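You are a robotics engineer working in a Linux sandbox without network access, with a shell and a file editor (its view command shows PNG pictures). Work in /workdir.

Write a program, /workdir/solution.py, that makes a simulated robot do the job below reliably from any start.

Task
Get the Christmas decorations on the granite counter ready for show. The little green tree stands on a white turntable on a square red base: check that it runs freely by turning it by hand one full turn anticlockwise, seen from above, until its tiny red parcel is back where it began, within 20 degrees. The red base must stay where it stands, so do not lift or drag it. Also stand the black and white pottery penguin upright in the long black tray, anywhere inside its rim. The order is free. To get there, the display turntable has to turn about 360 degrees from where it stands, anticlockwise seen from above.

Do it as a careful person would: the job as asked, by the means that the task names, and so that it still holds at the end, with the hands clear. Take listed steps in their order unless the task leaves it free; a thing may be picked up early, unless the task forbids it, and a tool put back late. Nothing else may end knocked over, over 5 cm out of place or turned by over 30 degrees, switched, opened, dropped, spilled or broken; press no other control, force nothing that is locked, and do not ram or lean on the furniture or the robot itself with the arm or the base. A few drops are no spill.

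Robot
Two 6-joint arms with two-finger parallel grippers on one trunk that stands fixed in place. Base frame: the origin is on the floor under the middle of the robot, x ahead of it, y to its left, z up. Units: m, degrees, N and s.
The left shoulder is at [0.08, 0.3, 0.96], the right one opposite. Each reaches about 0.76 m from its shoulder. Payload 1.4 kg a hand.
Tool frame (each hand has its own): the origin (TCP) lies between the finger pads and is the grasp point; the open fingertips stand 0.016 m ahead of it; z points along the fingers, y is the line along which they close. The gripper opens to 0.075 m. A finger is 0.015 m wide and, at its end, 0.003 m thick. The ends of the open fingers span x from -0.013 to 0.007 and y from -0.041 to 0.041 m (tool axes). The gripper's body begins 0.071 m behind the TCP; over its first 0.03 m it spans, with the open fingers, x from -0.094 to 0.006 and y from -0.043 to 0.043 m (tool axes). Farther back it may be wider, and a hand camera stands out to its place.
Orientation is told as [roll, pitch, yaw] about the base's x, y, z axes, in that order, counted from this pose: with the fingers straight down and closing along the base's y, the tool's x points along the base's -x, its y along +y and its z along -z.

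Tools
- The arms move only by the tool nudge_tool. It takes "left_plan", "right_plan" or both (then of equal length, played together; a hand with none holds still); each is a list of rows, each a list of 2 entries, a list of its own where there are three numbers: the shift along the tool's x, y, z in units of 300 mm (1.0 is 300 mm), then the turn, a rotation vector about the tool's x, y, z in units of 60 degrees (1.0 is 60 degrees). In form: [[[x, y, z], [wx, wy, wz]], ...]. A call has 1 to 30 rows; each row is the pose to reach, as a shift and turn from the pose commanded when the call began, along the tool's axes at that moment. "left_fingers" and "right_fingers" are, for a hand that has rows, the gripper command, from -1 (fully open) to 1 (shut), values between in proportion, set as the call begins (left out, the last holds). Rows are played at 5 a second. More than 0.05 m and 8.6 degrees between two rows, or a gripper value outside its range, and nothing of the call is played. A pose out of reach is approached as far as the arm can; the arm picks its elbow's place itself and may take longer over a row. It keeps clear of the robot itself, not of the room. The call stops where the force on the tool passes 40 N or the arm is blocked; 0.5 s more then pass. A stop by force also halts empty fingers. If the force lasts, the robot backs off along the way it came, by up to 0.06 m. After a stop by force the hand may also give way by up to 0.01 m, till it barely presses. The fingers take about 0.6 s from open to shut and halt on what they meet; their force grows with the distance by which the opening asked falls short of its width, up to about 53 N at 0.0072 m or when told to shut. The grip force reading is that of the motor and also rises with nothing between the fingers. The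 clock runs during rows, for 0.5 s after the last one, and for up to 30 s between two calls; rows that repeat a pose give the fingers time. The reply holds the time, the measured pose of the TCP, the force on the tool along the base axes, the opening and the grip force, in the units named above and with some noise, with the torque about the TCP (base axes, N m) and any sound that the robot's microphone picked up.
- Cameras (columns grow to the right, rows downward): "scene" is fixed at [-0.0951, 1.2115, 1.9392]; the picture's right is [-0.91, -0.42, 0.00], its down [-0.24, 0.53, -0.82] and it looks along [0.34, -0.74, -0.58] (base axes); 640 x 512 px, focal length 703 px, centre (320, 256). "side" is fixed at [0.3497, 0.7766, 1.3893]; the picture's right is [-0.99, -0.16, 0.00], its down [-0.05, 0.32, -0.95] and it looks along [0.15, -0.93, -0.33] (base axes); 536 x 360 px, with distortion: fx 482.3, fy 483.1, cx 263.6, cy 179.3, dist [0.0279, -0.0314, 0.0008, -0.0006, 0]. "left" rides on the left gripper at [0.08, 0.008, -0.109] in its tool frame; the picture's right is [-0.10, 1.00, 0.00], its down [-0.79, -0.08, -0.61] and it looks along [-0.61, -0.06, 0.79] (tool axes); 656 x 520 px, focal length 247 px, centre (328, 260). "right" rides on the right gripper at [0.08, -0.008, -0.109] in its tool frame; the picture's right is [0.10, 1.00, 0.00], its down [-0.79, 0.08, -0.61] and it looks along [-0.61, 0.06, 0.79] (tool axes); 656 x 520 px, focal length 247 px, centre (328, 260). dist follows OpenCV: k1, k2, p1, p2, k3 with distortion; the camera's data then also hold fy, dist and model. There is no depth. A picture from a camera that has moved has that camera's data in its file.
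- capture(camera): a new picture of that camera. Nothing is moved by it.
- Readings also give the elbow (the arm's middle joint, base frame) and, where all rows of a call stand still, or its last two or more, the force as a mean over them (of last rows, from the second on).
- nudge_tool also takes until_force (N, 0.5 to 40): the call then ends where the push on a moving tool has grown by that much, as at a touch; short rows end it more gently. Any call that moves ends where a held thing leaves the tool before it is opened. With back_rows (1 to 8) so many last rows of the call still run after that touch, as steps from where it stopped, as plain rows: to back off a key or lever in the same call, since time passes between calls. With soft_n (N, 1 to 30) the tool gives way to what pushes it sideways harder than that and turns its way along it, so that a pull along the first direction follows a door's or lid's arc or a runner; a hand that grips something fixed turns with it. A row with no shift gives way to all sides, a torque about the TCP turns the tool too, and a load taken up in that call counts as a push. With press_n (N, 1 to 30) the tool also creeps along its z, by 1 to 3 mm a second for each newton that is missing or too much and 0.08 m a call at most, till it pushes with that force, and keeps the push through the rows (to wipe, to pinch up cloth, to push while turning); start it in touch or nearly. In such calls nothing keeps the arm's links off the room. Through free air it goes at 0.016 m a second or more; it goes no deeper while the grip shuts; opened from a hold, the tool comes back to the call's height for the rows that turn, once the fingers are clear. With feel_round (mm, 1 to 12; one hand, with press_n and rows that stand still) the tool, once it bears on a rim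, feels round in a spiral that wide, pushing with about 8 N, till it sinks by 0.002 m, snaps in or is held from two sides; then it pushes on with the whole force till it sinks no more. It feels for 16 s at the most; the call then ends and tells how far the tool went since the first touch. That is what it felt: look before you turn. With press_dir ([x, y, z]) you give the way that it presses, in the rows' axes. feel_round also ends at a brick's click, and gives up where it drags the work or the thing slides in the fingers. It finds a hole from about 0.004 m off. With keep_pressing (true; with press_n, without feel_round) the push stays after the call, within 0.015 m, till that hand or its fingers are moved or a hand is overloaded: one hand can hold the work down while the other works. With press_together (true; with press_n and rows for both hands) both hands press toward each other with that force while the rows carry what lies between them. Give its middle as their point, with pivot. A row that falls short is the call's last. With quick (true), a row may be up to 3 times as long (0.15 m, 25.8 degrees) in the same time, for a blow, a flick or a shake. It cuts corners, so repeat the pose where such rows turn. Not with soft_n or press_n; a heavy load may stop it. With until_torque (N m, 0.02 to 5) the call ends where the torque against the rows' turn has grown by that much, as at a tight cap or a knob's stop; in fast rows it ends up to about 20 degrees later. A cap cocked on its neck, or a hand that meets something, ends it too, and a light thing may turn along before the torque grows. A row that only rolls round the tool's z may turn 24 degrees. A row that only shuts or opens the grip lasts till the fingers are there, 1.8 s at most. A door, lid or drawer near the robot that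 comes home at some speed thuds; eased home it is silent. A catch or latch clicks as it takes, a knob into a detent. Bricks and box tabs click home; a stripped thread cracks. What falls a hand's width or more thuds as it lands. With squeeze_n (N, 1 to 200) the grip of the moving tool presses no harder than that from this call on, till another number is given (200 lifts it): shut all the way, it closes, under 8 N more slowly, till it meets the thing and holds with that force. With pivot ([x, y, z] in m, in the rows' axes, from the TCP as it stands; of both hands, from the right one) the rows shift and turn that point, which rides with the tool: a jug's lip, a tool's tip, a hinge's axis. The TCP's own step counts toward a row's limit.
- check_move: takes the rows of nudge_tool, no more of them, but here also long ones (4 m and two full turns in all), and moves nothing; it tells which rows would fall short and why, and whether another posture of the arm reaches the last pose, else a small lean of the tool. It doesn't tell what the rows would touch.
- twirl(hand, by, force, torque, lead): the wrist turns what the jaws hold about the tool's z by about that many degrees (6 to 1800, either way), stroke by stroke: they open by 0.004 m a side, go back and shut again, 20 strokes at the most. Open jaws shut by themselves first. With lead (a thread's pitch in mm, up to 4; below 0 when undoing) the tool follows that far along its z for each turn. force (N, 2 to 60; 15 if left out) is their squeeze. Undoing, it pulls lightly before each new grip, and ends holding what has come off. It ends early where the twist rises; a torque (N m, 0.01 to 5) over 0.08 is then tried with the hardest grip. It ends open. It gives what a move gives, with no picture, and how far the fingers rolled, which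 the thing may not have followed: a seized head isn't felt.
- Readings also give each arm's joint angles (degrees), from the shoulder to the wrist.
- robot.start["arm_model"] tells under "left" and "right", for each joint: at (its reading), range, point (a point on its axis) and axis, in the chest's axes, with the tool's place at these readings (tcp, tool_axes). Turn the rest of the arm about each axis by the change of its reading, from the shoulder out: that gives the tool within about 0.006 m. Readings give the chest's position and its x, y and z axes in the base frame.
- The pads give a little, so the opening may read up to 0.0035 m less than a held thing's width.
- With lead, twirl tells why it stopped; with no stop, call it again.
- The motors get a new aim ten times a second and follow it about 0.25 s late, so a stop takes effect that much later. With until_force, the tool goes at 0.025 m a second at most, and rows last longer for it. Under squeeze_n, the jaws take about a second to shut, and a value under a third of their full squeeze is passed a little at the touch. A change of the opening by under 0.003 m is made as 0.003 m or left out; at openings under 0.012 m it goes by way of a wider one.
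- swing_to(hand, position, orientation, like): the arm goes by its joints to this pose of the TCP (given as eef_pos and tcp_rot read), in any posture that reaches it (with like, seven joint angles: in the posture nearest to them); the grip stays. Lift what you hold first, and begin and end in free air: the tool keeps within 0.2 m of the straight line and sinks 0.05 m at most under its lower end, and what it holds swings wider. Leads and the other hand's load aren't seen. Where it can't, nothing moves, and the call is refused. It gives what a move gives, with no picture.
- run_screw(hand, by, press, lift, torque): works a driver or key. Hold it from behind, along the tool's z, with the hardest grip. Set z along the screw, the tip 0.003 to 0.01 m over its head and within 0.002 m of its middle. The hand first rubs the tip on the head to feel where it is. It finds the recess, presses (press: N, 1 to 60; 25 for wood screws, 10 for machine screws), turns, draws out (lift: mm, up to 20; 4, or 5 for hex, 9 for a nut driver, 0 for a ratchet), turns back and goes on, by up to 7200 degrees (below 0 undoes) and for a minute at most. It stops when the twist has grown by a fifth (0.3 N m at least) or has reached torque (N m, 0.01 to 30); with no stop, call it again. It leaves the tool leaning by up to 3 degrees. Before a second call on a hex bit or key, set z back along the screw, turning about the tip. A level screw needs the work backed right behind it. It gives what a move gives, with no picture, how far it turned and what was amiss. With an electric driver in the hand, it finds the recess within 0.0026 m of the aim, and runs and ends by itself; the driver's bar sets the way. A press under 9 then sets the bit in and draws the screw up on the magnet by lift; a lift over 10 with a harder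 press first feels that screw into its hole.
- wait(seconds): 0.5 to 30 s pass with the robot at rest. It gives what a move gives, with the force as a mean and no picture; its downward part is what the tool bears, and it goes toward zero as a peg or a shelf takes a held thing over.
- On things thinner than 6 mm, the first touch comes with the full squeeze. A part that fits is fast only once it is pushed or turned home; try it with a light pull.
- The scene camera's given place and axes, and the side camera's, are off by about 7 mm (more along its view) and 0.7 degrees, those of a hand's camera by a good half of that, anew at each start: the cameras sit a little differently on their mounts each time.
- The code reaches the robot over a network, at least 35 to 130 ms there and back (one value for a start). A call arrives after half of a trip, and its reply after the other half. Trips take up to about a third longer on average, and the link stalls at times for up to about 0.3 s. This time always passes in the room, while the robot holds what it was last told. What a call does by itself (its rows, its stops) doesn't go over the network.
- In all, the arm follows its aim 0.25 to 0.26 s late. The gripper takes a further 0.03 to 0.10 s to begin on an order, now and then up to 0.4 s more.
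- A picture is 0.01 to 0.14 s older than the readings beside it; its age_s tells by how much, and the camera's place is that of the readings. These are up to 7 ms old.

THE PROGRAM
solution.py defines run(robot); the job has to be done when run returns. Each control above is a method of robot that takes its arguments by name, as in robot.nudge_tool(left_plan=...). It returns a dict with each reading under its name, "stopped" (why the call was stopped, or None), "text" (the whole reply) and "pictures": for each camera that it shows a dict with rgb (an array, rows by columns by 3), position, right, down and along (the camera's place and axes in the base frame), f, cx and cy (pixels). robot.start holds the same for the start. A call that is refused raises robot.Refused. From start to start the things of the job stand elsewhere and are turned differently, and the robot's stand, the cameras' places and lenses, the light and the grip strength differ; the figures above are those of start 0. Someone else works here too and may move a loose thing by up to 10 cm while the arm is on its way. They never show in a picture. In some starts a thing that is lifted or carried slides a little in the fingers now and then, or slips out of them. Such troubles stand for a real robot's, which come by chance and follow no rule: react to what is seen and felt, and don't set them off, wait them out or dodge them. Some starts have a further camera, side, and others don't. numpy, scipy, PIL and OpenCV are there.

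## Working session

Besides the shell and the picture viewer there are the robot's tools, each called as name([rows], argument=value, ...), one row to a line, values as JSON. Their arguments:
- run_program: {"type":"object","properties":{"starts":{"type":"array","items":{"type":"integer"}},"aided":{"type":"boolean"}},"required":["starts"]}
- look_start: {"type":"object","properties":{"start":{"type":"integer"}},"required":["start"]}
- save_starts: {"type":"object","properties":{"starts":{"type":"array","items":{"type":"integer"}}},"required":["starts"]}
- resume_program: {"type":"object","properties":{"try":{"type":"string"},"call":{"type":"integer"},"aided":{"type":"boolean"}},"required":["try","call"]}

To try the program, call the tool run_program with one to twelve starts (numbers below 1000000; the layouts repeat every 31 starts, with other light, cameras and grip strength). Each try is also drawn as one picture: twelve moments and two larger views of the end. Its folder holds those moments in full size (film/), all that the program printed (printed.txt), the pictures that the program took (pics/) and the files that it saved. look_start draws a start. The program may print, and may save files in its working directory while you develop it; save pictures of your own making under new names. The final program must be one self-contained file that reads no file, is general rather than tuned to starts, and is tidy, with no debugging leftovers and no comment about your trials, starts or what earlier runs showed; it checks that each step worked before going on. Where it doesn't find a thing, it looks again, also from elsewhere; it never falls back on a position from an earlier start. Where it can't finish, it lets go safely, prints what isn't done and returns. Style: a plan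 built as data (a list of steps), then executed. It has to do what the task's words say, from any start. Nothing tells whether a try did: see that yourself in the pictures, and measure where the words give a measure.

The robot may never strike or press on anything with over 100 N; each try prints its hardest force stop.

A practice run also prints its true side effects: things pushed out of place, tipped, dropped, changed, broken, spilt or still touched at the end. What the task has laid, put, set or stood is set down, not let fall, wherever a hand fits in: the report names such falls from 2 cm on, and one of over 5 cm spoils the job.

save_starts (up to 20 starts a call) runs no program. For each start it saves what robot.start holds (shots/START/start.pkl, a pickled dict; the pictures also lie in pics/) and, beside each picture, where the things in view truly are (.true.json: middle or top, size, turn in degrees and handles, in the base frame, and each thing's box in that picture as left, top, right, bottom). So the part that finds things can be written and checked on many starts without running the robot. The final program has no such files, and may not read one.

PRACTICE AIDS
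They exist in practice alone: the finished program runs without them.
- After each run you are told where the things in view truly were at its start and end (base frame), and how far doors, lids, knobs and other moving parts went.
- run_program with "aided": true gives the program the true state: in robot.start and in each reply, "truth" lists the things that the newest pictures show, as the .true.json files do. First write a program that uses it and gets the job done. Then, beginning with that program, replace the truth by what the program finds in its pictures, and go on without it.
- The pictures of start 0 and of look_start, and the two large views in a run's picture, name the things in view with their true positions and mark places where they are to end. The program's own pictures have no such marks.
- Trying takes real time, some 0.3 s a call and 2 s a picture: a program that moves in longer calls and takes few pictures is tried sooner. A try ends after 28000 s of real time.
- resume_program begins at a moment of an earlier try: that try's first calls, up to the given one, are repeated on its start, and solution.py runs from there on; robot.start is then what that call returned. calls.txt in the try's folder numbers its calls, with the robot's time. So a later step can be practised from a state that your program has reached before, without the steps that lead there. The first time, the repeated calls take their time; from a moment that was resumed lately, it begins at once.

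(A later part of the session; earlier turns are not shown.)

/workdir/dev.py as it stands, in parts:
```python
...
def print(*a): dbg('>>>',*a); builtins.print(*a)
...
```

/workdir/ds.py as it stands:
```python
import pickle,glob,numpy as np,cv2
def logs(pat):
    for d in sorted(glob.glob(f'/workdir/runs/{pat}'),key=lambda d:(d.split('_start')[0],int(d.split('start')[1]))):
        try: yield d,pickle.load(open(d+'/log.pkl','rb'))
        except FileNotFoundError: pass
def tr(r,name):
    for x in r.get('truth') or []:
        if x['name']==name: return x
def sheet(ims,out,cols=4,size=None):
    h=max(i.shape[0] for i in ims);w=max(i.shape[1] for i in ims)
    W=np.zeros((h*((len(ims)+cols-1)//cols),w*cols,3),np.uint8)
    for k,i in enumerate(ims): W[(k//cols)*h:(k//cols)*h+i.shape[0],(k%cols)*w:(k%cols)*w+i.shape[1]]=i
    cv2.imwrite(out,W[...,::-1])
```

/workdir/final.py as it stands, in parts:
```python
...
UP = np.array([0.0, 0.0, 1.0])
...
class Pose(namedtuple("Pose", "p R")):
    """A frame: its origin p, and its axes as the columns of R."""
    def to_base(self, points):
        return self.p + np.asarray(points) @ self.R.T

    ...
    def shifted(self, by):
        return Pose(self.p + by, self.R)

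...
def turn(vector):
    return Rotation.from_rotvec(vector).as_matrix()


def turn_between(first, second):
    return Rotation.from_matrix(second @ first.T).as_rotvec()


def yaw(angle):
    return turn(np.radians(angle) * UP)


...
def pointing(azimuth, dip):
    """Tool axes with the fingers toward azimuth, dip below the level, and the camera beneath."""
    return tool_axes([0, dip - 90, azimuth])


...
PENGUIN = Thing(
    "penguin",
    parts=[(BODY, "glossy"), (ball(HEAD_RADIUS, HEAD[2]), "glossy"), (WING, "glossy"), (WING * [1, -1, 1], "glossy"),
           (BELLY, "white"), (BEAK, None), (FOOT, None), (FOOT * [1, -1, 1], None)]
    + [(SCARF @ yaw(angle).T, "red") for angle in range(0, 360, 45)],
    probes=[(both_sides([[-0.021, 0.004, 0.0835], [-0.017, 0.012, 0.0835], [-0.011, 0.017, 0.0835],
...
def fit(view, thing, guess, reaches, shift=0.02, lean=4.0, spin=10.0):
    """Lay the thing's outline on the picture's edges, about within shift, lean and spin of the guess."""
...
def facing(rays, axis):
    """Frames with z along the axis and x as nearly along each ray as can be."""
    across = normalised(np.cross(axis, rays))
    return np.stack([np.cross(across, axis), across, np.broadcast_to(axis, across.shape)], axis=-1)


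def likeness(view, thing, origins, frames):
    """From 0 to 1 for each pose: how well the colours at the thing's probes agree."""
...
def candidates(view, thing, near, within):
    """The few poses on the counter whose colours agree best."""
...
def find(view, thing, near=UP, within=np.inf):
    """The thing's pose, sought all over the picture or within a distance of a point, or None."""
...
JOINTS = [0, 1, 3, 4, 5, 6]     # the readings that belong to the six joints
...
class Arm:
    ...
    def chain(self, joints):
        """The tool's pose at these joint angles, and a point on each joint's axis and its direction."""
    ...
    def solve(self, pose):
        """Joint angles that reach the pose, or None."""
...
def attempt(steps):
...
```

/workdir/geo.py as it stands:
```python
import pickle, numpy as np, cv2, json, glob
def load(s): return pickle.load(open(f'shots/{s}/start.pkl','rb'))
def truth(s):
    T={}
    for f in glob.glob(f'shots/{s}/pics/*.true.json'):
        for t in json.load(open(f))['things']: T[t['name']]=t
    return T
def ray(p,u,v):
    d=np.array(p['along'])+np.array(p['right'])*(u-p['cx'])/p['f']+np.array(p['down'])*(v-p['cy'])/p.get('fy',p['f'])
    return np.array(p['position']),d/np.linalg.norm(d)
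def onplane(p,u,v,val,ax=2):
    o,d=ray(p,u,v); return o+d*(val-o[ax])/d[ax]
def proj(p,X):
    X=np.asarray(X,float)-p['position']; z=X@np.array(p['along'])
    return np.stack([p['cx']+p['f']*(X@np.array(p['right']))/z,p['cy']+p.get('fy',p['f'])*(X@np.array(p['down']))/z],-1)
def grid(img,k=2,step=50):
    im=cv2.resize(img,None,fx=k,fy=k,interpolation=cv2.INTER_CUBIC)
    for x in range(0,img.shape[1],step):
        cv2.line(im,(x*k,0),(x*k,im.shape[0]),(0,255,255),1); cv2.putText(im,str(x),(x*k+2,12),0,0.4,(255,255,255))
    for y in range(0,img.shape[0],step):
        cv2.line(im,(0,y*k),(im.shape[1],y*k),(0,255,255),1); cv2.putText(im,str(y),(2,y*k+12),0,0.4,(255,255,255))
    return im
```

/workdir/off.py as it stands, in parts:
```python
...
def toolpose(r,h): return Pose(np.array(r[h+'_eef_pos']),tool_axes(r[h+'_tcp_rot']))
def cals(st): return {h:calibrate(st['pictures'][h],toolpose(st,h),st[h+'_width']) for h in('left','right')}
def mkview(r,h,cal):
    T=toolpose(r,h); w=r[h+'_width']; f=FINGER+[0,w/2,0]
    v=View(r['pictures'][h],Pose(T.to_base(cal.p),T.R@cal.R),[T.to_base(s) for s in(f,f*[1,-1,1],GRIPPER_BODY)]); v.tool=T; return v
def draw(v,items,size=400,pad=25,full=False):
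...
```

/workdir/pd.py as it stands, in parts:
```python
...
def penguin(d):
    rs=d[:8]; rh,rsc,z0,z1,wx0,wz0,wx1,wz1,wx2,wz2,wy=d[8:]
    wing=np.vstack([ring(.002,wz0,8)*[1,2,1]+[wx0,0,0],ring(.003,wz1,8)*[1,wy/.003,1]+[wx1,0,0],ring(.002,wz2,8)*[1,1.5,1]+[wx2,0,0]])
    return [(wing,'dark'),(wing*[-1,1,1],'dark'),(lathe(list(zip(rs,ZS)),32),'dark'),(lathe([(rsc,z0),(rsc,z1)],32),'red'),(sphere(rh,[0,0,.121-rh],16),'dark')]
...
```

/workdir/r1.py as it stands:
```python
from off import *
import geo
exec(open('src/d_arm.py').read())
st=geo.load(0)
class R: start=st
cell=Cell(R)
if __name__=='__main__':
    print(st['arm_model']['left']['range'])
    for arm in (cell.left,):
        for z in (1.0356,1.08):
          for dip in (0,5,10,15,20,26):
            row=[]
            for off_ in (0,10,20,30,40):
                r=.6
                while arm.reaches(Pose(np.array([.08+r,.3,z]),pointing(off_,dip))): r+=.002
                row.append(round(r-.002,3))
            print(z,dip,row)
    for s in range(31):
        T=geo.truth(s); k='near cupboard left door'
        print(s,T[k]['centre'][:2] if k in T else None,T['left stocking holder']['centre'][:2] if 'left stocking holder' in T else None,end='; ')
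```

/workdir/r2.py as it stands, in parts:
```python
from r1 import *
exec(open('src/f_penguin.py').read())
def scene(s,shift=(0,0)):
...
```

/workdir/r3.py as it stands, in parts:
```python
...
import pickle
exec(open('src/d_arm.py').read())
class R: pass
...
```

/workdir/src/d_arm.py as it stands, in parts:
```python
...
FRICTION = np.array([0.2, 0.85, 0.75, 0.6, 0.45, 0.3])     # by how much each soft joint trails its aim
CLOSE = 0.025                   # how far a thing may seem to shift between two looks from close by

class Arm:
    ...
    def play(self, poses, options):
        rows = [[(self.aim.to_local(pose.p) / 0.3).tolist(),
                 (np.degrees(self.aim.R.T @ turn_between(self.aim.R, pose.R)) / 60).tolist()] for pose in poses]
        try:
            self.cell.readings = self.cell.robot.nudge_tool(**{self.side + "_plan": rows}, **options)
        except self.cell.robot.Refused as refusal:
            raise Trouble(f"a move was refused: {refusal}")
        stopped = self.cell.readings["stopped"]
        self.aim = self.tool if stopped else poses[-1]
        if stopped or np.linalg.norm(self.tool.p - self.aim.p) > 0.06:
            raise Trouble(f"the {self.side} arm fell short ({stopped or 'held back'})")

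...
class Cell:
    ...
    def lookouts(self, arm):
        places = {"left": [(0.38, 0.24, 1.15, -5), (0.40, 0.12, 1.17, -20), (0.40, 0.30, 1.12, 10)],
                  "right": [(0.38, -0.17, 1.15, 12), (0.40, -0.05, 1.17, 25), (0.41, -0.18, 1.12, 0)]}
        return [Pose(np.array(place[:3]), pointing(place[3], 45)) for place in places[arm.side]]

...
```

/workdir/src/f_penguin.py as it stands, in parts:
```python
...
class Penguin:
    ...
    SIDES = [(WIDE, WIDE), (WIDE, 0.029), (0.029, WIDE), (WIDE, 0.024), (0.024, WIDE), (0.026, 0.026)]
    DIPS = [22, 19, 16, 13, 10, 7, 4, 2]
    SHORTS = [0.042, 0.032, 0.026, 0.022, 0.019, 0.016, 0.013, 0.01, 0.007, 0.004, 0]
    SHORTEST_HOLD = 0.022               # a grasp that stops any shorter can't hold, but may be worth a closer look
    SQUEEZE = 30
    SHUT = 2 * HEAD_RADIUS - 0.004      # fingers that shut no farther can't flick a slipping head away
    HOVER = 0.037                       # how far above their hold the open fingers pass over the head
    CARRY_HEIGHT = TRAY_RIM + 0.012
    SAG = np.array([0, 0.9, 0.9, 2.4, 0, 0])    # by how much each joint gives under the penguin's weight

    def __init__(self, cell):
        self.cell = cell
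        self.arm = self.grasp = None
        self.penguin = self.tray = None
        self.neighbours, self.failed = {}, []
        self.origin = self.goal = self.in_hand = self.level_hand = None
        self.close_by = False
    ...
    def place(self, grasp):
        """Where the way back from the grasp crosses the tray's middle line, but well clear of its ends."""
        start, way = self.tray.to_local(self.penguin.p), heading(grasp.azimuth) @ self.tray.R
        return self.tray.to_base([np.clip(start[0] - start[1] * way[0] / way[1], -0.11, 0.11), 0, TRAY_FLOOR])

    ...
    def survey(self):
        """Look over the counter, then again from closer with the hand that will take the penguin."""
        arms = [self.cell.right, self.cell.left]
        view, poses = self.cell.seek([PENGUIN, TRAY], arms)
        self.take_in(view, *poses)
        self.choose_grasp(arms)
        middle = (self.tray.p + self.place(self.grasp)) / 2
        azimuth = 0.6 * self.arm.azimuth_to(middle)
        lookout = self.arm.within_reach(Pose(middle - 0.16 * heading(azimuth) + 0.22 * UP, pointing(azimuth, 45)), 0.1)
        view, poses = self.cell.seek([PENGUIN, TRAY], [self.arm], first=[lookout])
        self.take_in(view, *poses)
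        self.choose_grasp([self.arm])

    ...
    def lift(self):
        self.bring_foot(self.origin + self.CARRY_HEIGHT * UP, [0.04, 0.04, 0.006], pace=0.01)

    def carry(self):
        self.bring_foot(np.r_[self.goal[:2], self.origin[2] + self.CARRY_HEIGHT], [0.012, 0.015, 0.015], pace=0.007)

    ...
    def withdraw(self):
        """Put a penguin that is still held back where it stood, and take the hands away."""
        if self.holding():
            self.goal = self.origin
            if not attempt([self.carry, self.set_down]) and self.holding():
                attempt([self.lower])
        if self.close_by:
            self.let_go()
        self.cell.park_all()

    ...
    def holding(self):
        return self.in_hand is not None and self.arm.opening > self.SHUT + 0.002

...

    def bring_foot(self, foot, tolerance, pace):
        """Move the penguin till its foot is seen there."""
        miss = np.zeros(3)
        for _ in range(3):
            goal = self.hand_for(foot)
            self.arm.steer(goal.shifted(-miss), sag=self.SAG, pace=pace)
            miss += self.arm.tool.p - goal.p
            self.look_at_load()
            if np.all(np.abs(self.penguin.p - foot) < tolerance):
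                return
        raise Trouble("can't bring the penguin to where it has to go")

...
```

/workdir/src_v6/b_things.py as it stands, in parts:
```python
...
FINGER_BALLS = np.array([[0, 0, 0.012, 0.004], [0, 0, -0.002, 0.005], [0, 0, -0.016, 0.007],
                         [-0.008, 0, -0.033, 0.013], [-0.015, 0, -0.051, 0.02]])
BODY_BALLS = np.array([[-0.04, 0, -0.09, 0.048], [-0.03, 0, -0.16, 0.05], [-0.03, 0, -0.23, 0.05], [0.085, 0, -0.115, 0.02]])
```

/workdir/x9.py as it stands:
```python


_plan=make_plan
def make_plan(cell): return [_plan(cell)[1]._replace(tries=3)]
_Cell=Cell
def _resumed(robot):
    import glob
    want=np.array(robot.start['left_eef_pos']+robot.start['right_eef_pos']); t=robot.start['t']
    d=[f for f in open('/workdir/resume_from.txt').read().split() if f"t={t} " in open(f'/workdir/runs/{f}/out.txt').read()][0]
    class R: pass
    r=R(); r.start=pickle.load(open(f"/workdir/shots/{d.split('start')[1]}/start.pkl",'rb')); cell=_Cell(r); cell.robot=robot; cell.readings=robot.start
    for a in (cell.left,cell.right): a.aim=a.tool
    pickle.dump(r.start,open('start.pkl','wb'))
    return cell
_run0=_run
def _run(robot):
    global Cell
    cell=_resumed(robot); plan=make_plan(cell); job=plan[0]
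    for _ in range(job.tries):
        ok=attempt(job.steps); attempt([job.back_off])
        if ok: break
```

View /workdir/runs/028_start21/film.png

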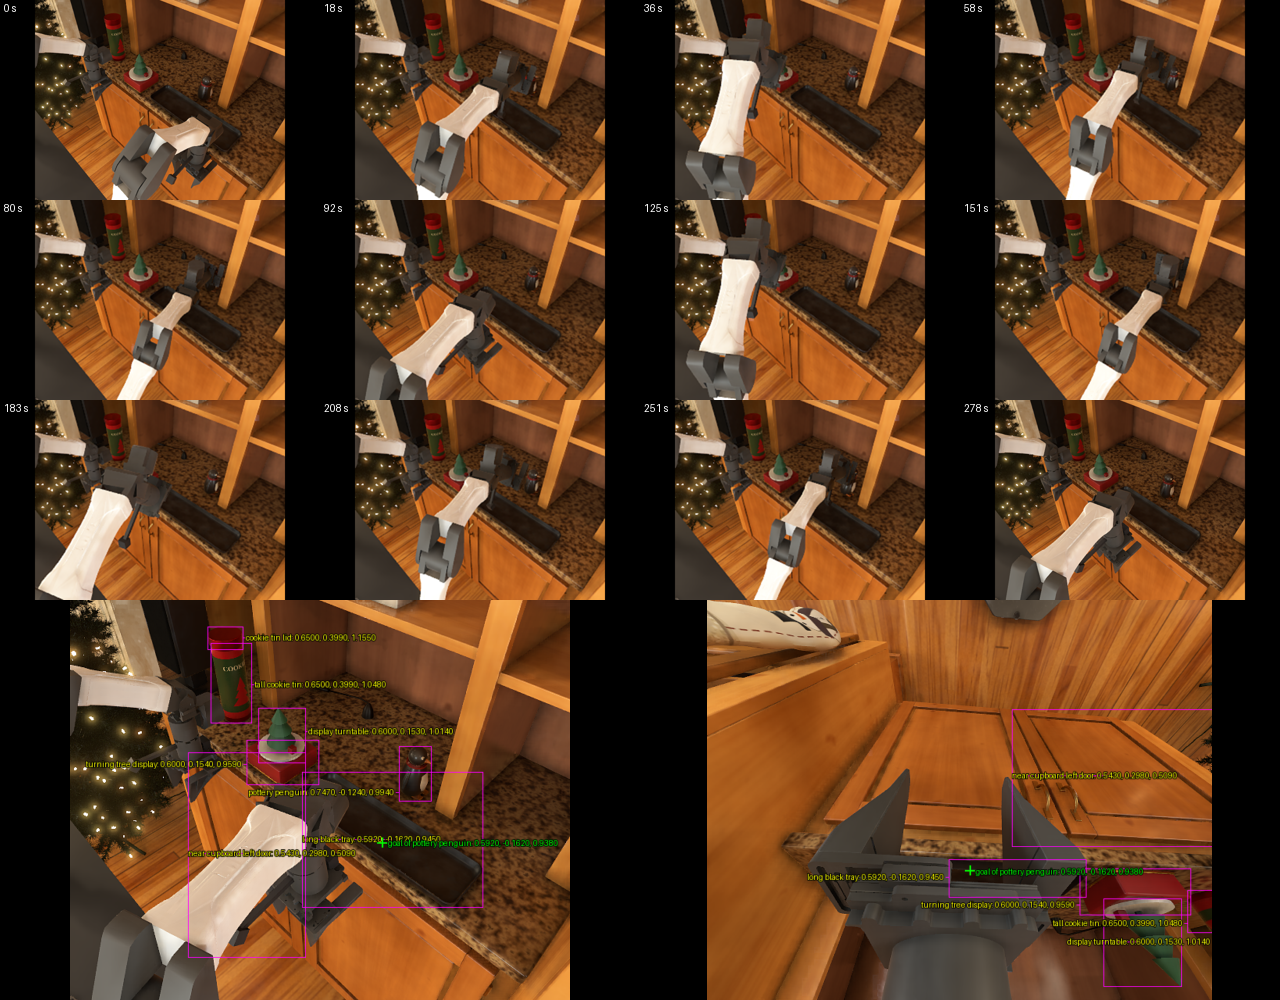

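```bash
cd /workdir && cat > w2.py <<'E'
from r1 import *
import glob,re
rows=[]
for f in sorted(glob.glob('runs/0*/out.txt')):
    if int(f[5:8])<18: continue
    for l in open(f):
        m=re.match(r'#\d+ t=\S+ (\S*) ([lr]) at \[(.*?)\] dip (\S+) az (\S+) lag \[(.*?)\] \[(.*?)\] F .*? w (\S+) g (\S+) el (\S+)',l)
        if not m or 'bring_foot' not in m[1] or float(m[9])<10 or 'stopped' in l: continue
        a=cell.left if m[2]=='l' else cell.right; v=lambda s:np.array(s.split(),float)
        T=Pose(v(m[3]),pointing(float(m[5]),float(m[4]))); A=Pose(T.p-v(m[6])/1000,turn(-np.radians(v(m[7])))@T.R)
        j=a.solve(T)
        if j is None: continue
        tool,piv,ax=a.chain(j); J=np.hstack([np.cross(ax,tool.p-piv),ax]).T
        lever=-J[2]; err=np.r_[T.p-A.p,turn_between(A.R,T.R)]
        rows.append((m[1].split('/')[-2],lever[1:4],J,err,float(m[10]),f[5:-8]))
for kind in('lift','carry'):
    R=[r for r in rows if r[0]==kind]
    # z lag and pitch lag against the model
    for r in R[::2]:
        k=np.array([80,80,20.]); q=3.7*r[1]/k
        zs=-(q*r[1]).sum(); ax=r[2][3:,1]
        print(kind,r[5],'el',r[4],'lever',r[1].round(2),'z lag %.0f model %.0f  extra %.0f'%(r[3][2]*1e3,zs*1e3,(r[3][2]-zs)*1e3),'pitch %.1f model %.1f'%(np.degrees(r[3][3:]@ax),np.degrees(q.sum())))
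E
python w2.py
```

```text
lift 018_start10 el 33.1 lever [0.67 0.45 0.21] z lag -19 model -38  extra 19 pitch 3.4 model 5.2
lift 018_start13 el 21.8 lever [0.71 0.47 0.23] z lag -46 model -43  extra -3 pitch 5.8 model 5.6
lift 018_start25 el 18.9 lever [0.67 0.45 0.21] z lag -19 model -38  extra 20 pitch 3.6 model 5.2
lift 018_start5 el 24.7 lever [0.67 0.44 0.2 ] z lag -44 model -37  extra -6 pitch 5.6 model 5.1
lift 020_start7 el 20.0 lever [0.66 0.44 0.2 ] z lag -19 model -37  extra 18 pitch 3.3 model 5.1
lift 023_start6 el 32.4 lever [0.67 0.45 0.2 ] z lag -41 model -38  extra -3 pitch 5.1 model 5.1
lift 023_start6 el 30.8 lever [0.67 0.45 0.21] z lag -23 model -38  extra 15 pitch 4.6 model 5.2
lift 024_start36 el 30.8 lever [0.67 0.45 0.2 ] z lag -36 model -38  extra 2 pitch 5.0 model 5.1
lift 024_start38 el 31.0 lever [0.68 0.46 0.22] z lag -27 model -41  extra 14 pitch 4.1 model 5.4
lift 024_start48 el 64.7 lever [0.6  0.45 0.2 ] z lag -21 model -34  extra 12 pitch 3.4 model 4.9
lift 024_start55 el 39.1 lever [0.65 0.45 0.21] z lag -21 model -37  extra 17 pitch 3.7 model 5.1
lift 024_start60 el 49.4 lever [0.62 0.44 0.19] z lag -19 model -34  extra 15 pitch 3.3 model 4.9
lift 026_start23 el 70.8 lever [0.63 0.48 0.22] z lag -44 model -38  extra -5 pitch 5.9 model 5.3
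lift 026_start23 el 70.9 lever [0.63 0.47 0.22] z lag -45 model -38  extra -7 pitch 6.0 model 5.3
lift 026_start9 el 61.3 lever [0.63 0.46 0.21] z lag -34 model -36  extra 2 pitch 4.9 model 5.1
lift 028_start21 el 35.8 lever [0.72 0.49 0.24] z lag -60 model -45  extra -15 pitch 7.0 model 5.7
lift 028_start21 el 26.2 lever [0.68 0.46 0.22] z lag -38 model -40  extra 2 pitch 5.8 model 5.3
carry 018_start10 el 91.0 lever [0.54 0.46 0.21] z lag -29 model -31  extra 2 pitch 5.2 model 4.8
carry 018_start13 el 91.1 lever [0.57 0.46 0.21] z lag -32 model -33  extra 1 pitch 5.6 model 4.9
carry 018_start29 el 87.2 lever [0.52 0.44 0.18] z lag -26 model -27  extra 1 pitch 5.0 model 4.5
carry 020_start5 el 44.9 lever [0.65 0.45 0.2 ] z lag -38 model -37  extra -1 pitch 5.7 model 5.1
carry 020_start5 el 95.4 lever [0.53 0.45 0.2 ] z lag -28 model -30  extra 2 pitch 5.3 model 4.8
carry 020_start7 el 86.6 lever [0.54 0.45 0.2 ] z lag -29 model -30  extra 2 pitch 5.1 model 4.7
carry 023_start0 el 87.6 lever [0.57 0.45 0.21] z lag -32 model -32  extra -0 pitch 5.4 model 4.9
carry 023_start6 el 61.0 lever [0.63 0.46 0.21] z lag -36 model -36  extra -0 pitch 5.6 model 5.1
carry 023_start7 el 56.5 lever [0.62 0.45 0.2 ] z lag -36 model -35  extra -0 pitch 5.2 model 5.0
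carry 024_start36 el 60.7 lever [0.62 0.45 0.2 ] z lag -35 model -35  extra 0 pitch 5.8 model 5.0
carry 024_start38 el 61.6 lever [0.64 0.47 0.22] z lag -39 model -38  extra -1 pitch 5.7 model 5.3
carry 024_start41 el 59.7 lever [0.63 0.47 0.21] z lag -37 model -37  extra 0 pitch 5.5 model 5.2
carry 024_start48 el 79.4 lever [0.56 0.45 0.2 ] z lag -31 model -31  extra 0 pitch 5.5 model 4.8
carry 024_start52 el 60.6 lever [0.63 0.46 0.21] z lag -37 model -37  extra -1 pitch 5.6 model 5.1
carry 024_start55 el 65.7 lever [0.61 0.46 0.21] z lag -35 model -35  extra -1 pitch 5.6 model 5.0
carry 024_start56 el 59.6 lever [0.63 0.46 0.21] z lag -36 model -36  extra -0 pitch 5.6 model 5.1
carry 024_start60 el 67.7 lever [0.58 0.44 0.19] z lag -31 model -32  extra 1 pitch 5.2 model 4.8
carry 024_start61 el 76.0 lever [0.58 0.46 0.2 ] z lag -32 model -33  extra 1 pitch 5.2 model 4.9
carry 026_start23 el 81.5 lever [0.6  0.47 0.22] z lag -38 model -37  extra -2 pitch 6.3 model 5.2
carry 026_start23 el 80.3 lever [0.6  0.47 0.22] z lag -37 model -36  extra -1 pitch 6.2 model 5.2
carry 026_start23 el 79.8 lever [0.61 0.47 0.22] z lag -39 model -37  extra -2 pitch 6.0 model 5.2
carry 026_start9 el 74.9 lever [0.6  0.46 0.21] z lag -36 model -34  extra -1 pitch 5.9 model 5.0
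carry 026_start9 el 73.0 lever [0.6  0.46 0.2 ] z lag -35 model -34  extra -1 pitch 5.7 model 5.0
carry 026_start9 el 72.2 lever [0.6  0.46 0.2 ] z lag -36 model -34  extra -1 pitch 5.7 model 5.0
carry 028_start21 el 36.2 lever [0.72 0.49 0.23] z lag -42 model -45  extra 3 pitch 5.9 model 5.7
carry 028_start21 el 32.8 lever [0.69 0.46 0.22] z lag -50 model -41  extra -9 pitch 6.7 model 5.3
carry 028_start21 el 29.8 lever [0.7  0.47 0.22] z lag -37 model -41  extra 4 pitch 4.9 model 5.4
```

```bash
cd /workdir && cat > w3.py <<'E'
from r1 import *
import glob,re,pickle
rows=[]
for f in sorted(glob.glob('runs/0*/out.txt')):
    if int(f[5:8])<18 or int(f[5:8]) in(19,21,22,25): continue
    L=pickle.load(open(f[:-7]+'log.pkl','rb')); byn={e[3]:k for k,e in enumerate(L)}
    for l in open(f):
        m=re.match(r'#(\d+) t=\S+ (\S*) ([lr]) at \[(.*?)\] dip (\S+) az (\S+) lag \[(.*?)\] \[(.*?)\] F .*? w (\S+) g (\S+) el (\S+)',l)
        if not m or 'stopped' in l or int(m[1])+1 not in byn or not re.search('bring_foot|approach|reach_head',m[2]): continue
        k=byn[int(m[1])+1]; h=L[k][1]; a=cell.left if h=='left' else cell.right; v=lambda s:np.array(s.split(),float)
        T=toolpose(L[k][2],h); A=Pose(T.p-v(m[7])/1000,turn(-np.radians(v(m[8])))@T.R)
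        j,ja=a.solve(T),a.solve(A)
        if j is None or ja is None or j[2]<28: continue
        j0=np.array(L[k-1][2][h+'_joint angles'])[JOINTS]
        tool,piv,ax=a.chain(j); lever=-np.cross(ax,tool.p-piv)[:,2]
        rows.append((m[2].split('/')[-2] if 'foot' in m[2] else m[2],float(m[10])>10,lever,j-j0,j-ja,j[2],f[5:-8]))
pickle.dump(rows,open('w3.pkl','wb'))
for kind in('approach','reach_head','lift','carry'):
    R=[r for r in rows if r[0]==kind]
    for q in (1,2,3):
        for sg in(-1,1):
            x=[(r[4][q],r[2][q]) for r in R if sg*r[3][q]>1.5]
            if len(x)>1: x=np.array(x); print(kind,'joint',q,'dir',sg,'n',len(x),'lag %.2f sd %.2f lever %.2f'%(x[:,0].mean(),x[:,0].std(),x[:,1].mean()))
for r in rows:
    if r[0]=='lift': print(r[6],'el %.0f'%r[5],'move',r[3][1:4].round(1),'lag',r[4][1:4].round(2))
E
python w3.py
```

```text
approach joint 1 dir -1 n 5 lag -0.69 sd 0.10 lever 0.62
approach joint 1 dir 1 n 140 lag -0.67 sd 0.37 lever 0.61
approach joint 2 dir -1 n 81 lag 0.67 sd 0.96 lever 0.46
approach joint 2 dir 1 n 53 lag 0.25 sd 0.47 lever 0.46
approach joint 3 dir -1 n 100 lag 0.52 sd 0.45 lever 0.21
approach joint 3 dir 1 n 38 lag -0.47 sd 0.61 lever 0.21
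reach_head joint 1 dir -1 n 19 lag 0.65 sd 0.54 lever 0.66
reach_head joint 1 dir 1 n 8 lag -1.23 sd 1.24 lever 0.70
reach_head joint 2 dir -1 n 7 lag -0.14 sd 1.04 lever 0.45
reach_head joint 2 dir 1 n 40 lag -0.31 sd 0.86 lever 0.46
reach_head joint 3 dir -1 n 41 lag 0.37 sd 0.76 lever 0.21
reach_head joint 3 dir 1 n 8 lag 0.68 sd 0.67 lever 0.21
lift joint 1 dir -1 n 2 lag 2.00 sd 1.26 lever 0.67
lift joint 1 dir 1 n 8 lag 0.37 sd 0.36 lever 0.66
lift joint 2 dir -1 n 21 lag 1.27 sd 0.62 lever 0.46
lift joint 2 dir 1 n 4 lag 0.27 sd 1.88 lever 0.45
lift joint 3 dir -1 n 2 lag 4.06 sd 0.85 lever 0.21
lift joint 3 dir 1 n 22 lag 2.14 sd 0.65 lever 0.21
carry joint 1 dir -1 n 26 lag 1.71 sd 0.52 lever 0.55
carry joint 1 dir 1 n 7 lag 0.66 sd 1.05 lever 0.64
carry joint 2 dir -1 n 6 lag 1.12 sd 0.36 lever 0.47
carry joint 2 dir 1 n 27 lag -0.01 sd 0.52 lever 0.46
carry joint 3 dir -1 n 27 lag 3.39 sd 0.45 lever 0.21
carry joint 3 dir 1 n 7 lag 2.64 sd 0.72 lever 0.22
018_start10 el 34 move [  2.7 -13.   10.4] lag [0.35 0.79 2.33]
018_start29 el 45 move [  2.  -11.2   8.9] lag [0.47 0.71 2.18]
023_start0 el 32 move [-1.4 -5.5  7.5] lag [2.05 0.58 2.75]
023_start6 el 33 move [ 1.6 -7.2  7.2] lag [1.24 2.83 1.  ]
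023_start6 el 34 move [-5.2  1.5  2.2] lag [0.74 3.46 1.12]
023_start6 el 32 move [ 3.4 -1.8 -1.8] lag [0.03 1.37 3.21]
023_start7 el 31 move [  1.2 -10.6   9.4] lag [0.52 0.66 1.84]
024_start36 el 32 move [ 0.4 -7.8  8.2] lag [1.66 0.98 2.3 ]
024_start36 el 32 move [-1.2  1.6 -0. ] lag [ 2.85 -0.32  2.9 ]
024_start38 el 31 move [  1.4 -10.1   9.4] lag [0.35 1.81 1.96]
024_start41 el 32 move [  3.9 -14.9  11. ] lag [0.13 1.64 1.53]
024_start48 el 65 move [ 0.5 -8.4  8.3] lag [0.17 1.81 1.45]
024_start52 el 34 move [  2.6 -12.4   9.8] lag [0.04 2.12 1.22]
024_start55 el 39 move [  2.6 -12.3   9.9] lag [0.37 1.   2.28]
024_start56 el 31 move [-0.4 -7.6  8.1] lag [2.31 0.11 2.67]
024_start60 el 50 move [  1.4 -10.3   8.9] lag [-0.03  1.74  1.63]
024_start61 el 52 move [  1.8 -11.3  10.1] lag [0.29 1.34 1.92]
026_start23 el 71 move [-0.8 -6.   7.5] lag [2.3  0.83 2.83]
026_start23 el 71 move [-0.8 -5.8  7.2] lag [2.03 1.5  2.33]
026_start23 el 71 move [-0.9 -5.9  7.4] lag [2.2  1.16 2.67]
026_start9 el 64 move [-0.5 -6.8  8.1] lag [1.88 1.48 2.3 ]
026_start9 el 61 move [ 0.1 -7.5  7.9] lag [1.17 1.67 2.  ]
026_start9 el 59 move [ 0.  -8.5  8.5] lag [1.3  0.52 2.93]
028_start21 el 32 move [-4.   2.4  3.8] lag [ 3.26 -0.72  3.77]
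028_start21 el 30 move [ 0.9  3.7 -4.2] lag [ 2.3  -1.33  4.91]
```

```bash
cd /workdir && cat > w4.py <<'E'
from off import *
import pickle
d='runs/028_start21/'
st=pickle.load(open(d+'start.pkl','rb')); cal=cals(st); L=pickle.load(open(d+'log.pkl','rb'))
ims=[]
for step,h,r,n in L:
    if 'survey' in step:
        v=mkview(r,h,cal[h]); c=[t for t in r['truth'] if t['name']=='pottery penguin'][0]
        g=Pose(np.r_[c['centre'][:2],.95]+[.01,0.005,0],yaw(c['yaw']-90))
        s=max((fit(v,PENGUIN,g.shifted(np.array([0,a,b])),(16,12,9,6,4,3,2)) for a in(-.02,0,.02) for b in (-.02,0,.02)),key=lambda s:s.quality)
        p=s.pose; ray=p.to_base(PENGUIN.anchor)-v.camera.p; fr=facing(ray[None],p.R[:,2])
        parts=[round(float(likeness(v,PENGUIN._replace(probes=[pr]),p.p[None],fr)[0]),2) for pr in PENGUIN.probes]
        print(n,p.p,round(s.quality,2),parts,len(candidates(v,PENGUIN,UP,np.inf)),find(v,PENGUIN) is not None)
        ims.append(draw(v,[(PENGUIN,p)],250,pad=12)); 
        ims[-1]=np.vstack([ims[-1],draw(type('V',(),dict(rgb=v.rgb,project=v.project,camera=v.camera,size=v.size,pick=v.pick,shows=v.shows))(),[],250) ]) if 0 else ims[-1]
ims+= [ims[0]*0]*(-len(ims)%5)
cv2.imwrite('pics/w4.png',np.vstack([np.hstack(ims[i:i+5]) for i in range(0,len(ims),5)])[...,::-1])
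E
python w4.py
```

```text
3 [ 0.8198 -0.0938  0.9555] 1.0 [0.3, 0.3, 0.3, 0.3, 0.77, 0.46] 0 False
5 [ 0.8208 -0.0907  0.9542] 0.95 [1.0, 0.97, 1.0, 1.0, 1.0, 0.9] 3 True
7 [ 0.82   -0.1002  0.9528] 0.97 [0.99, 0.65, 0.82, 0.48, 1.0, 0.67] 3 True
21 [ 0.8225 -0.094   0.9537] 1.0 [0.3, 0.3, 0.3, 0.3, 0.77, 0.51] 0 False
23 [ 0.824  -0.0905  0.9542] 0.98 [1.0, 0.9, 1.0, 1.0, 1.0, 0.89] 3 True
25 [ 0.8228 -0.0993  0.9519] 0.95 [0.47, 0.65, 0.65, 0.3, 1.0, 0.59] 0 False
27 [ 0.8164 -0.0952  0.9567] 1.0 [0.38, 0.65, 0.48, 0.3, 0.84, 0.5] 0 False
29 [ 0.8241 -0.0897  0.9537] 0.94 [1.0, 0.99, 1.0, 1.0, 1.0, 0.87] 3 True
48 [ 0.8006 -0.1065  0.9555] 1.0 [0.62, 0.65, 0.48, 0.3, 1.0, 0.57] 3 True
50 [ 0.8013 -0.1144  0.9516] 0.98 [1.0, 1.0, 1.0, 0.47, 1.0, 0.75] 3 True
```

View /workdir/pics/w4.png

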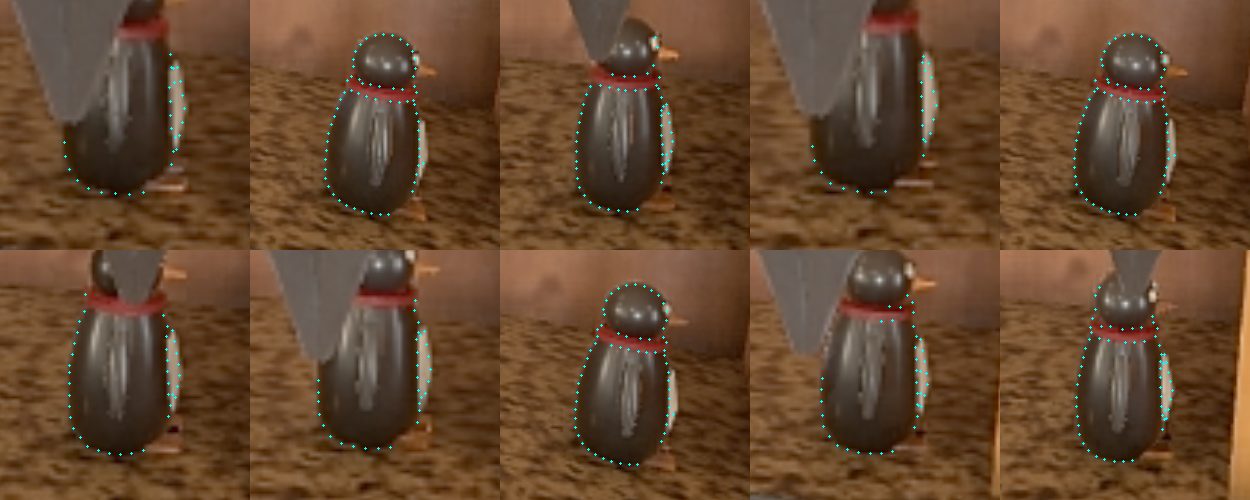

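```bash
cd /workdir && python - <<'E'
p='src/d_arm.py'; s=open(p).read()
s=s.replace("pointing(place[3], 45)","pointing(place[3], LOOKOUT_DIP)")
s=s.replace("CLOSE = 0.025 ","LOOKOUT_DIP = 41                # shows the counter's front edge, with the fingertips above anything on it\nCLOSE = 0.025 ")
s=s.replace("self.aim.p) > 0.06:","self.aim.p) > 0.09:")
open(p,'w').write(s)
p='src/b_things.py'; s=open(p).read()
s=s.replace("[-0.015, 0, -0.051, 0.02]])","[-0.015, 0, -0.051, 0.02], [-0.015, 0, -0.062, 0.02]])")
open(p,'w').write(s)
p='src/f_penguin.py'; s=open(p).read()
s=s.replace("pointing(azimuth, 45)), 0.1)","pointing(azimuth, LOOKOUT_DIP)), 0.1)")
s=s.replace("SAG = np.array([0, 0.9, 0.9, 2.4, 0, 0])    #","SAG = np.array([0, 1.25, 0.75, 2.65, 0, 0])     #")
s=s.replace("""self.origin + self.CARRY_HEIGHT * UP, [0.04, 0.04, 0.006], pace=0.01)""","""self.origin + self.CARRY_HEIGHT * UP, aside=0.04, below=0.006, pace=0.01)""")
s=s.replace("""self.CARRY_HEIGHT], [0.012, 0.015, 0.015], pace=0.007)""","""self.CARRY_HEIGHT], aside=0.014, below=0.02, pace=0.007)""")
s=s.replace("""    def bring_foot(self, foot, tolerance, pace):
        \"\"\"Move the penguin till its foot is seen there.\"\"\"""","""    def bring_foot(self, foot, aside, below, pace):
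        \"\"\"Move the penguin till its foot is seen there, or no farther aside or below than given.\"\"\"""")
s=s.replace("""            if np.all(np.abs(self.penguin.p - foot) < tolerance):
""","""            error = self.penguin.p - foot
            if np.all(np.abs(error[:2]) < aside) and -below < error[2] < 0.025:
""")
s=s.replace("""        \"\"\"Put a penguin that is still held back where it stood, and take the hands away.\"\"\"
        if self.holding():
            self.goal = self.origin
            if not attempt([self.carry, self.set_down]) and self.holding():
                attempt([self.lower])
""","""        \"\"\"Put a penguin that is still held back where it stood, or else straight down, and take the hands away.\"\"\"
        if self.holding():
            self.goal = self.origin
            if not attempt([self.carry]):
                self.goal = np.r_[self.penguin.p[:2], self.origin[2]]
        if self.holding():
            attempt([self.set_down])
""")
open(p,'w').write(s)
E
sh mk.sh x9.py
```

```text
(no output)
```

resume_program(try="012_start21", call=10, aided=true)

```text
start 21: the program ran to its end; ended at 265 s after 75 calls; force stops 0; side effects: none; picture: runs/029_start21/film.png
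truly, at the start (base frame, m): display turntable middle [0.6, 0.153, 1.014], turned to 0.0 degrees (shut 0.0, open 360.0); pottery penguin middle [0.729, -0.127, 0.994], turned 21.0 degrees; black tray top [0.6, -0.161, 0.938], turned -90.0 degrees; turning display switch middle [0.595, 0.217, 0.958], slid to 0.0 (shut 0.0, open 0.01); long black tray middle [0.6, -0.161, 0.945], turned -90.0 degrees; turning tree display middle [0.6, 0.154, 0.959], turned -90.0 degrees; tall cookie tin middle [0.65, 0.399, 1.048], turned -90.0 degrees; cookie tin lid middle [0.65, 0.399, 1.155], turned -90.0 degrees; near cupboard left door middle [0.543, 0.298, 0.509], turned to 0.0 degrees (shut 0.0, open 88.0); near cupboard right door middle [0.543, -0.22, 0.509], turned to 0.0 degrees (shut 0.0, open 88.0)
truly, at the end (base frame, m): display turntable middle [0.6, 0.153, 1.014], turned to 0.0 degrees (shut 0.0, open 360.0); pottery penguin middle [0.603, -0.156, 0.998], turned 8.0 degrees; black tray top [0.59, -0.162, 0.938], turned -89.0 degrees; turning display switch middle [0.595, 0.217, 0.958], slid to 0.0 (shut 0.0, open 0.01); turning tree display middle [0.6, 0.154, 0.959], turned -90.0 degrees; long black tray middle [0.59, -0.162, 0.945], turned -89.0 degrees; tall cookie tin middle [0.65, 0.399, 1.048], turned -90.0 degrees; cookie tin lid middle [0.65, 0.399, 1.155], turned -90.0 degrees; near cupboard left door middle [0.543, 0.298, 0.509], turned to 0.0 degrees (shut 0.0, open 88.0)
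truly, parts that move: display turntable turns from 0 (shut) to 360 (open) degrees: 0 at the start, 0 to 0 on the way, 0 at the end; turning display switch slides from 0 (shut) to 10 (open) mm: 0 at the start, 0 to 0 on the way, 0 at the end; near cupboard left door turns from 0 (shut) to 88 (open) degrees: 0 at the start, 0 to 0 on the way, 0 at the end; near cupboard right door turns from 0 (shut) to 88 (open) degrees: 0 at the start, 0 to 0 on the way, 0 at the end
Reach head: something holds the hand back.
Reach head: something holds the hand back.
The penguin stands in the tray, 9 mm from its middle line.
```

resume_program(try="009_start26", call=54, aided=true)

```text
start 26: the program ran to its end; ended at 175 s after 21 calls; force stops 0; side effects: none; picture: runs/030_start26/film.png
truly, at the start (base frame, m): display turntable middle [0.6, 0.331, 1.014], turned to 0.0 degrees (shut 0.0, open 360.0); pottery penguin middle [0.738, -0.011, 0.994], turned -157.0 degrees; black tray top [0.59, 0.008, 0.938], turned -89.0 degrees; turning tree display middle [0.6, 0.332, 0.959], turned -90.0 degrees; turning display switch middle [0.595, 0.395, 0.958], slid to 0.0 (shut 0.0, open 0.01); left stocking holder middle [0.295, -0.49, 0.893], turned -90.0 degrees; stocking loop middle [0.26, -0.491, 0.844], turned -91.0 degrees; long black tray middle [0.59, 0.008, 0.945], turned -89.0 degrees; tall cookie tin middle [0.65, 0.577, 1.048], turned -90.0 degrees; left christmas stocking middle [0.262, -0.488, 0.558], its own corners [[0.299, -0.392, 0.457], [0.246, -0.53, 0.342], [0.217, -0.602, 0.735], [0.262, -0.488, 0.821]], 20% lying open; near cupboard left door middle [0.543, 0.448, 0.509], turned to 0.0 degrees (shut 0.0, open 88.0); near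 cupboard right door middle [0.543, -0.07, 0.509], turned to 0.0 degrees (shut 0.0, open 88.0)
truly, at the end (base frame, m): display turntable middle [0.599, 0.329, 1.014], turned to 359.1 degrees (shut 0.0, open 360.0); pottery penguin middle [0.785, 0.036, 0.994], turned -151.0 degrees; black tray top [0.59, 0.008, 0.938], turned -89.0 degrees; left stocking holder middle [0.295, -0.49, 0.893], turned -90.0 degrees; turning tree display middle [0.598, 0.33, 0.959], turned -91.0 degrees; turning display switch middle [0.594, 0.393, 0.958], slid to 0.0 (shut 0.0, open 0.01); stocking loop middle [0.26, -0.491, 0.844], turned -91.0 degrees; long black tray middle [0.59, 0.008, 0.945], turned -89.0 degrees
truly, parts that move: display turntable turns from 0 (shut) to 360 (open) degrees: 0 at the start, 0 to 359.1 on the way, 359.1 at the end; turning display switch slides from 0 (shut) to 10 (open) mm: 0 at the start, 0 to 0 on the way, 0 at the end; near cupboard left door turns from 0 (shut) to 88 (open) degrees: 0 at the start, 0 to 0 on the way, 0 at the end; near cupboard right door turns from 0 (shut) to 88 (open) degrees: 0 at the start, 0 to 0 on the way, 0 at the end
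Approach: the penguin is no longer where it stood.
Survey: the penguin is out of reach.
Survey: the penguin is out of reach.
```

resume_program(try="009_start2", call=60, aided=true)

```text
start 2: the program ran to its end; ended at 243 s after 39 calls; force stops 0; side effects: none; picture: runs/031_start2/film.png
truly, at the start (base frame, m): display turntable middle [0.55, 0.202, 1.014], turned to 0.0 degrees (shut 0.0, open 360.0); pottery penguin middle [0.675, -0.042, 0.994], turned -90.0 degrees; black tray top [0.55, -0.112, 0.938], turned -90.0 degrees; left stocking holder middle [0.245, -0.54, 0.893], turned -90.0 degrees; turning tree display middle [0.55, 0.203, 0.959], turned -90.0 degrees; long black tray middle [0.55, -0.112, 0.945], turned -90.0 degrees; tall cookie tin middle [0.6, 0.448, 1.048], turned -90.0 degrees; left christmas stocking middle [0.212, -0.538, 0.558], its own corners [[0.249, -0.442, 0.457], [0.196, -0.58, 0.342], [0.167, -0.652, 0.735], [0.212, -0.538, 0.821]], 20% lying open; cookie tin lid middle [0.6, 0.448, 1.155], turned -90.0 degrees; near cupboard left door middle [0.493, 0.398, 0.509], turned to 0.0 degrees (shut 0.0, open 88.0)
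truly, at the end (base frame, m): display turntable middle [0.551, 0.202, 1.014], turned to 359.5 degrees (shut 0.0, open 360.0); pottery penguin middle [0.746, -0.049, 0.994], turned -90.0 degrees; black tray top [0.555, -0.11, 0.938], turned -91.0 degrees; turning tree display middle [0.551, 0.203, 0.959], turned -90.0 degrees; long black tray middle [0.555, -0.11, 0.945], turned -91.0 degrees; tall cookie tin middle [0.6, 0.448, 1.048], turned -90.0 degrees; left stocking holder middle [0.245, -0.54, 0.893], turned -90.0 degrees; cookie tin lid middle [0.6, 0.448, 1.155], turned -90.0 degrees; stocking loop middle [0.21, -0.541, 0.844], turned -91.0 degrees
truly, parts that move: display turntable turns from 0 (shut) to 360 (open) degrees: 0 at the start, -0.4 to 359.5 on the way, 359.5 at the end; near cupboard left door turns from 0 (shut) to 88 (open) degrees: 0 at the start, 0 to 0 on the way, 0 at the end
Approach: the penguin is no longer where it stood.
Reach head: something holds the hand back.
Reach head: something holds the hand back.
```

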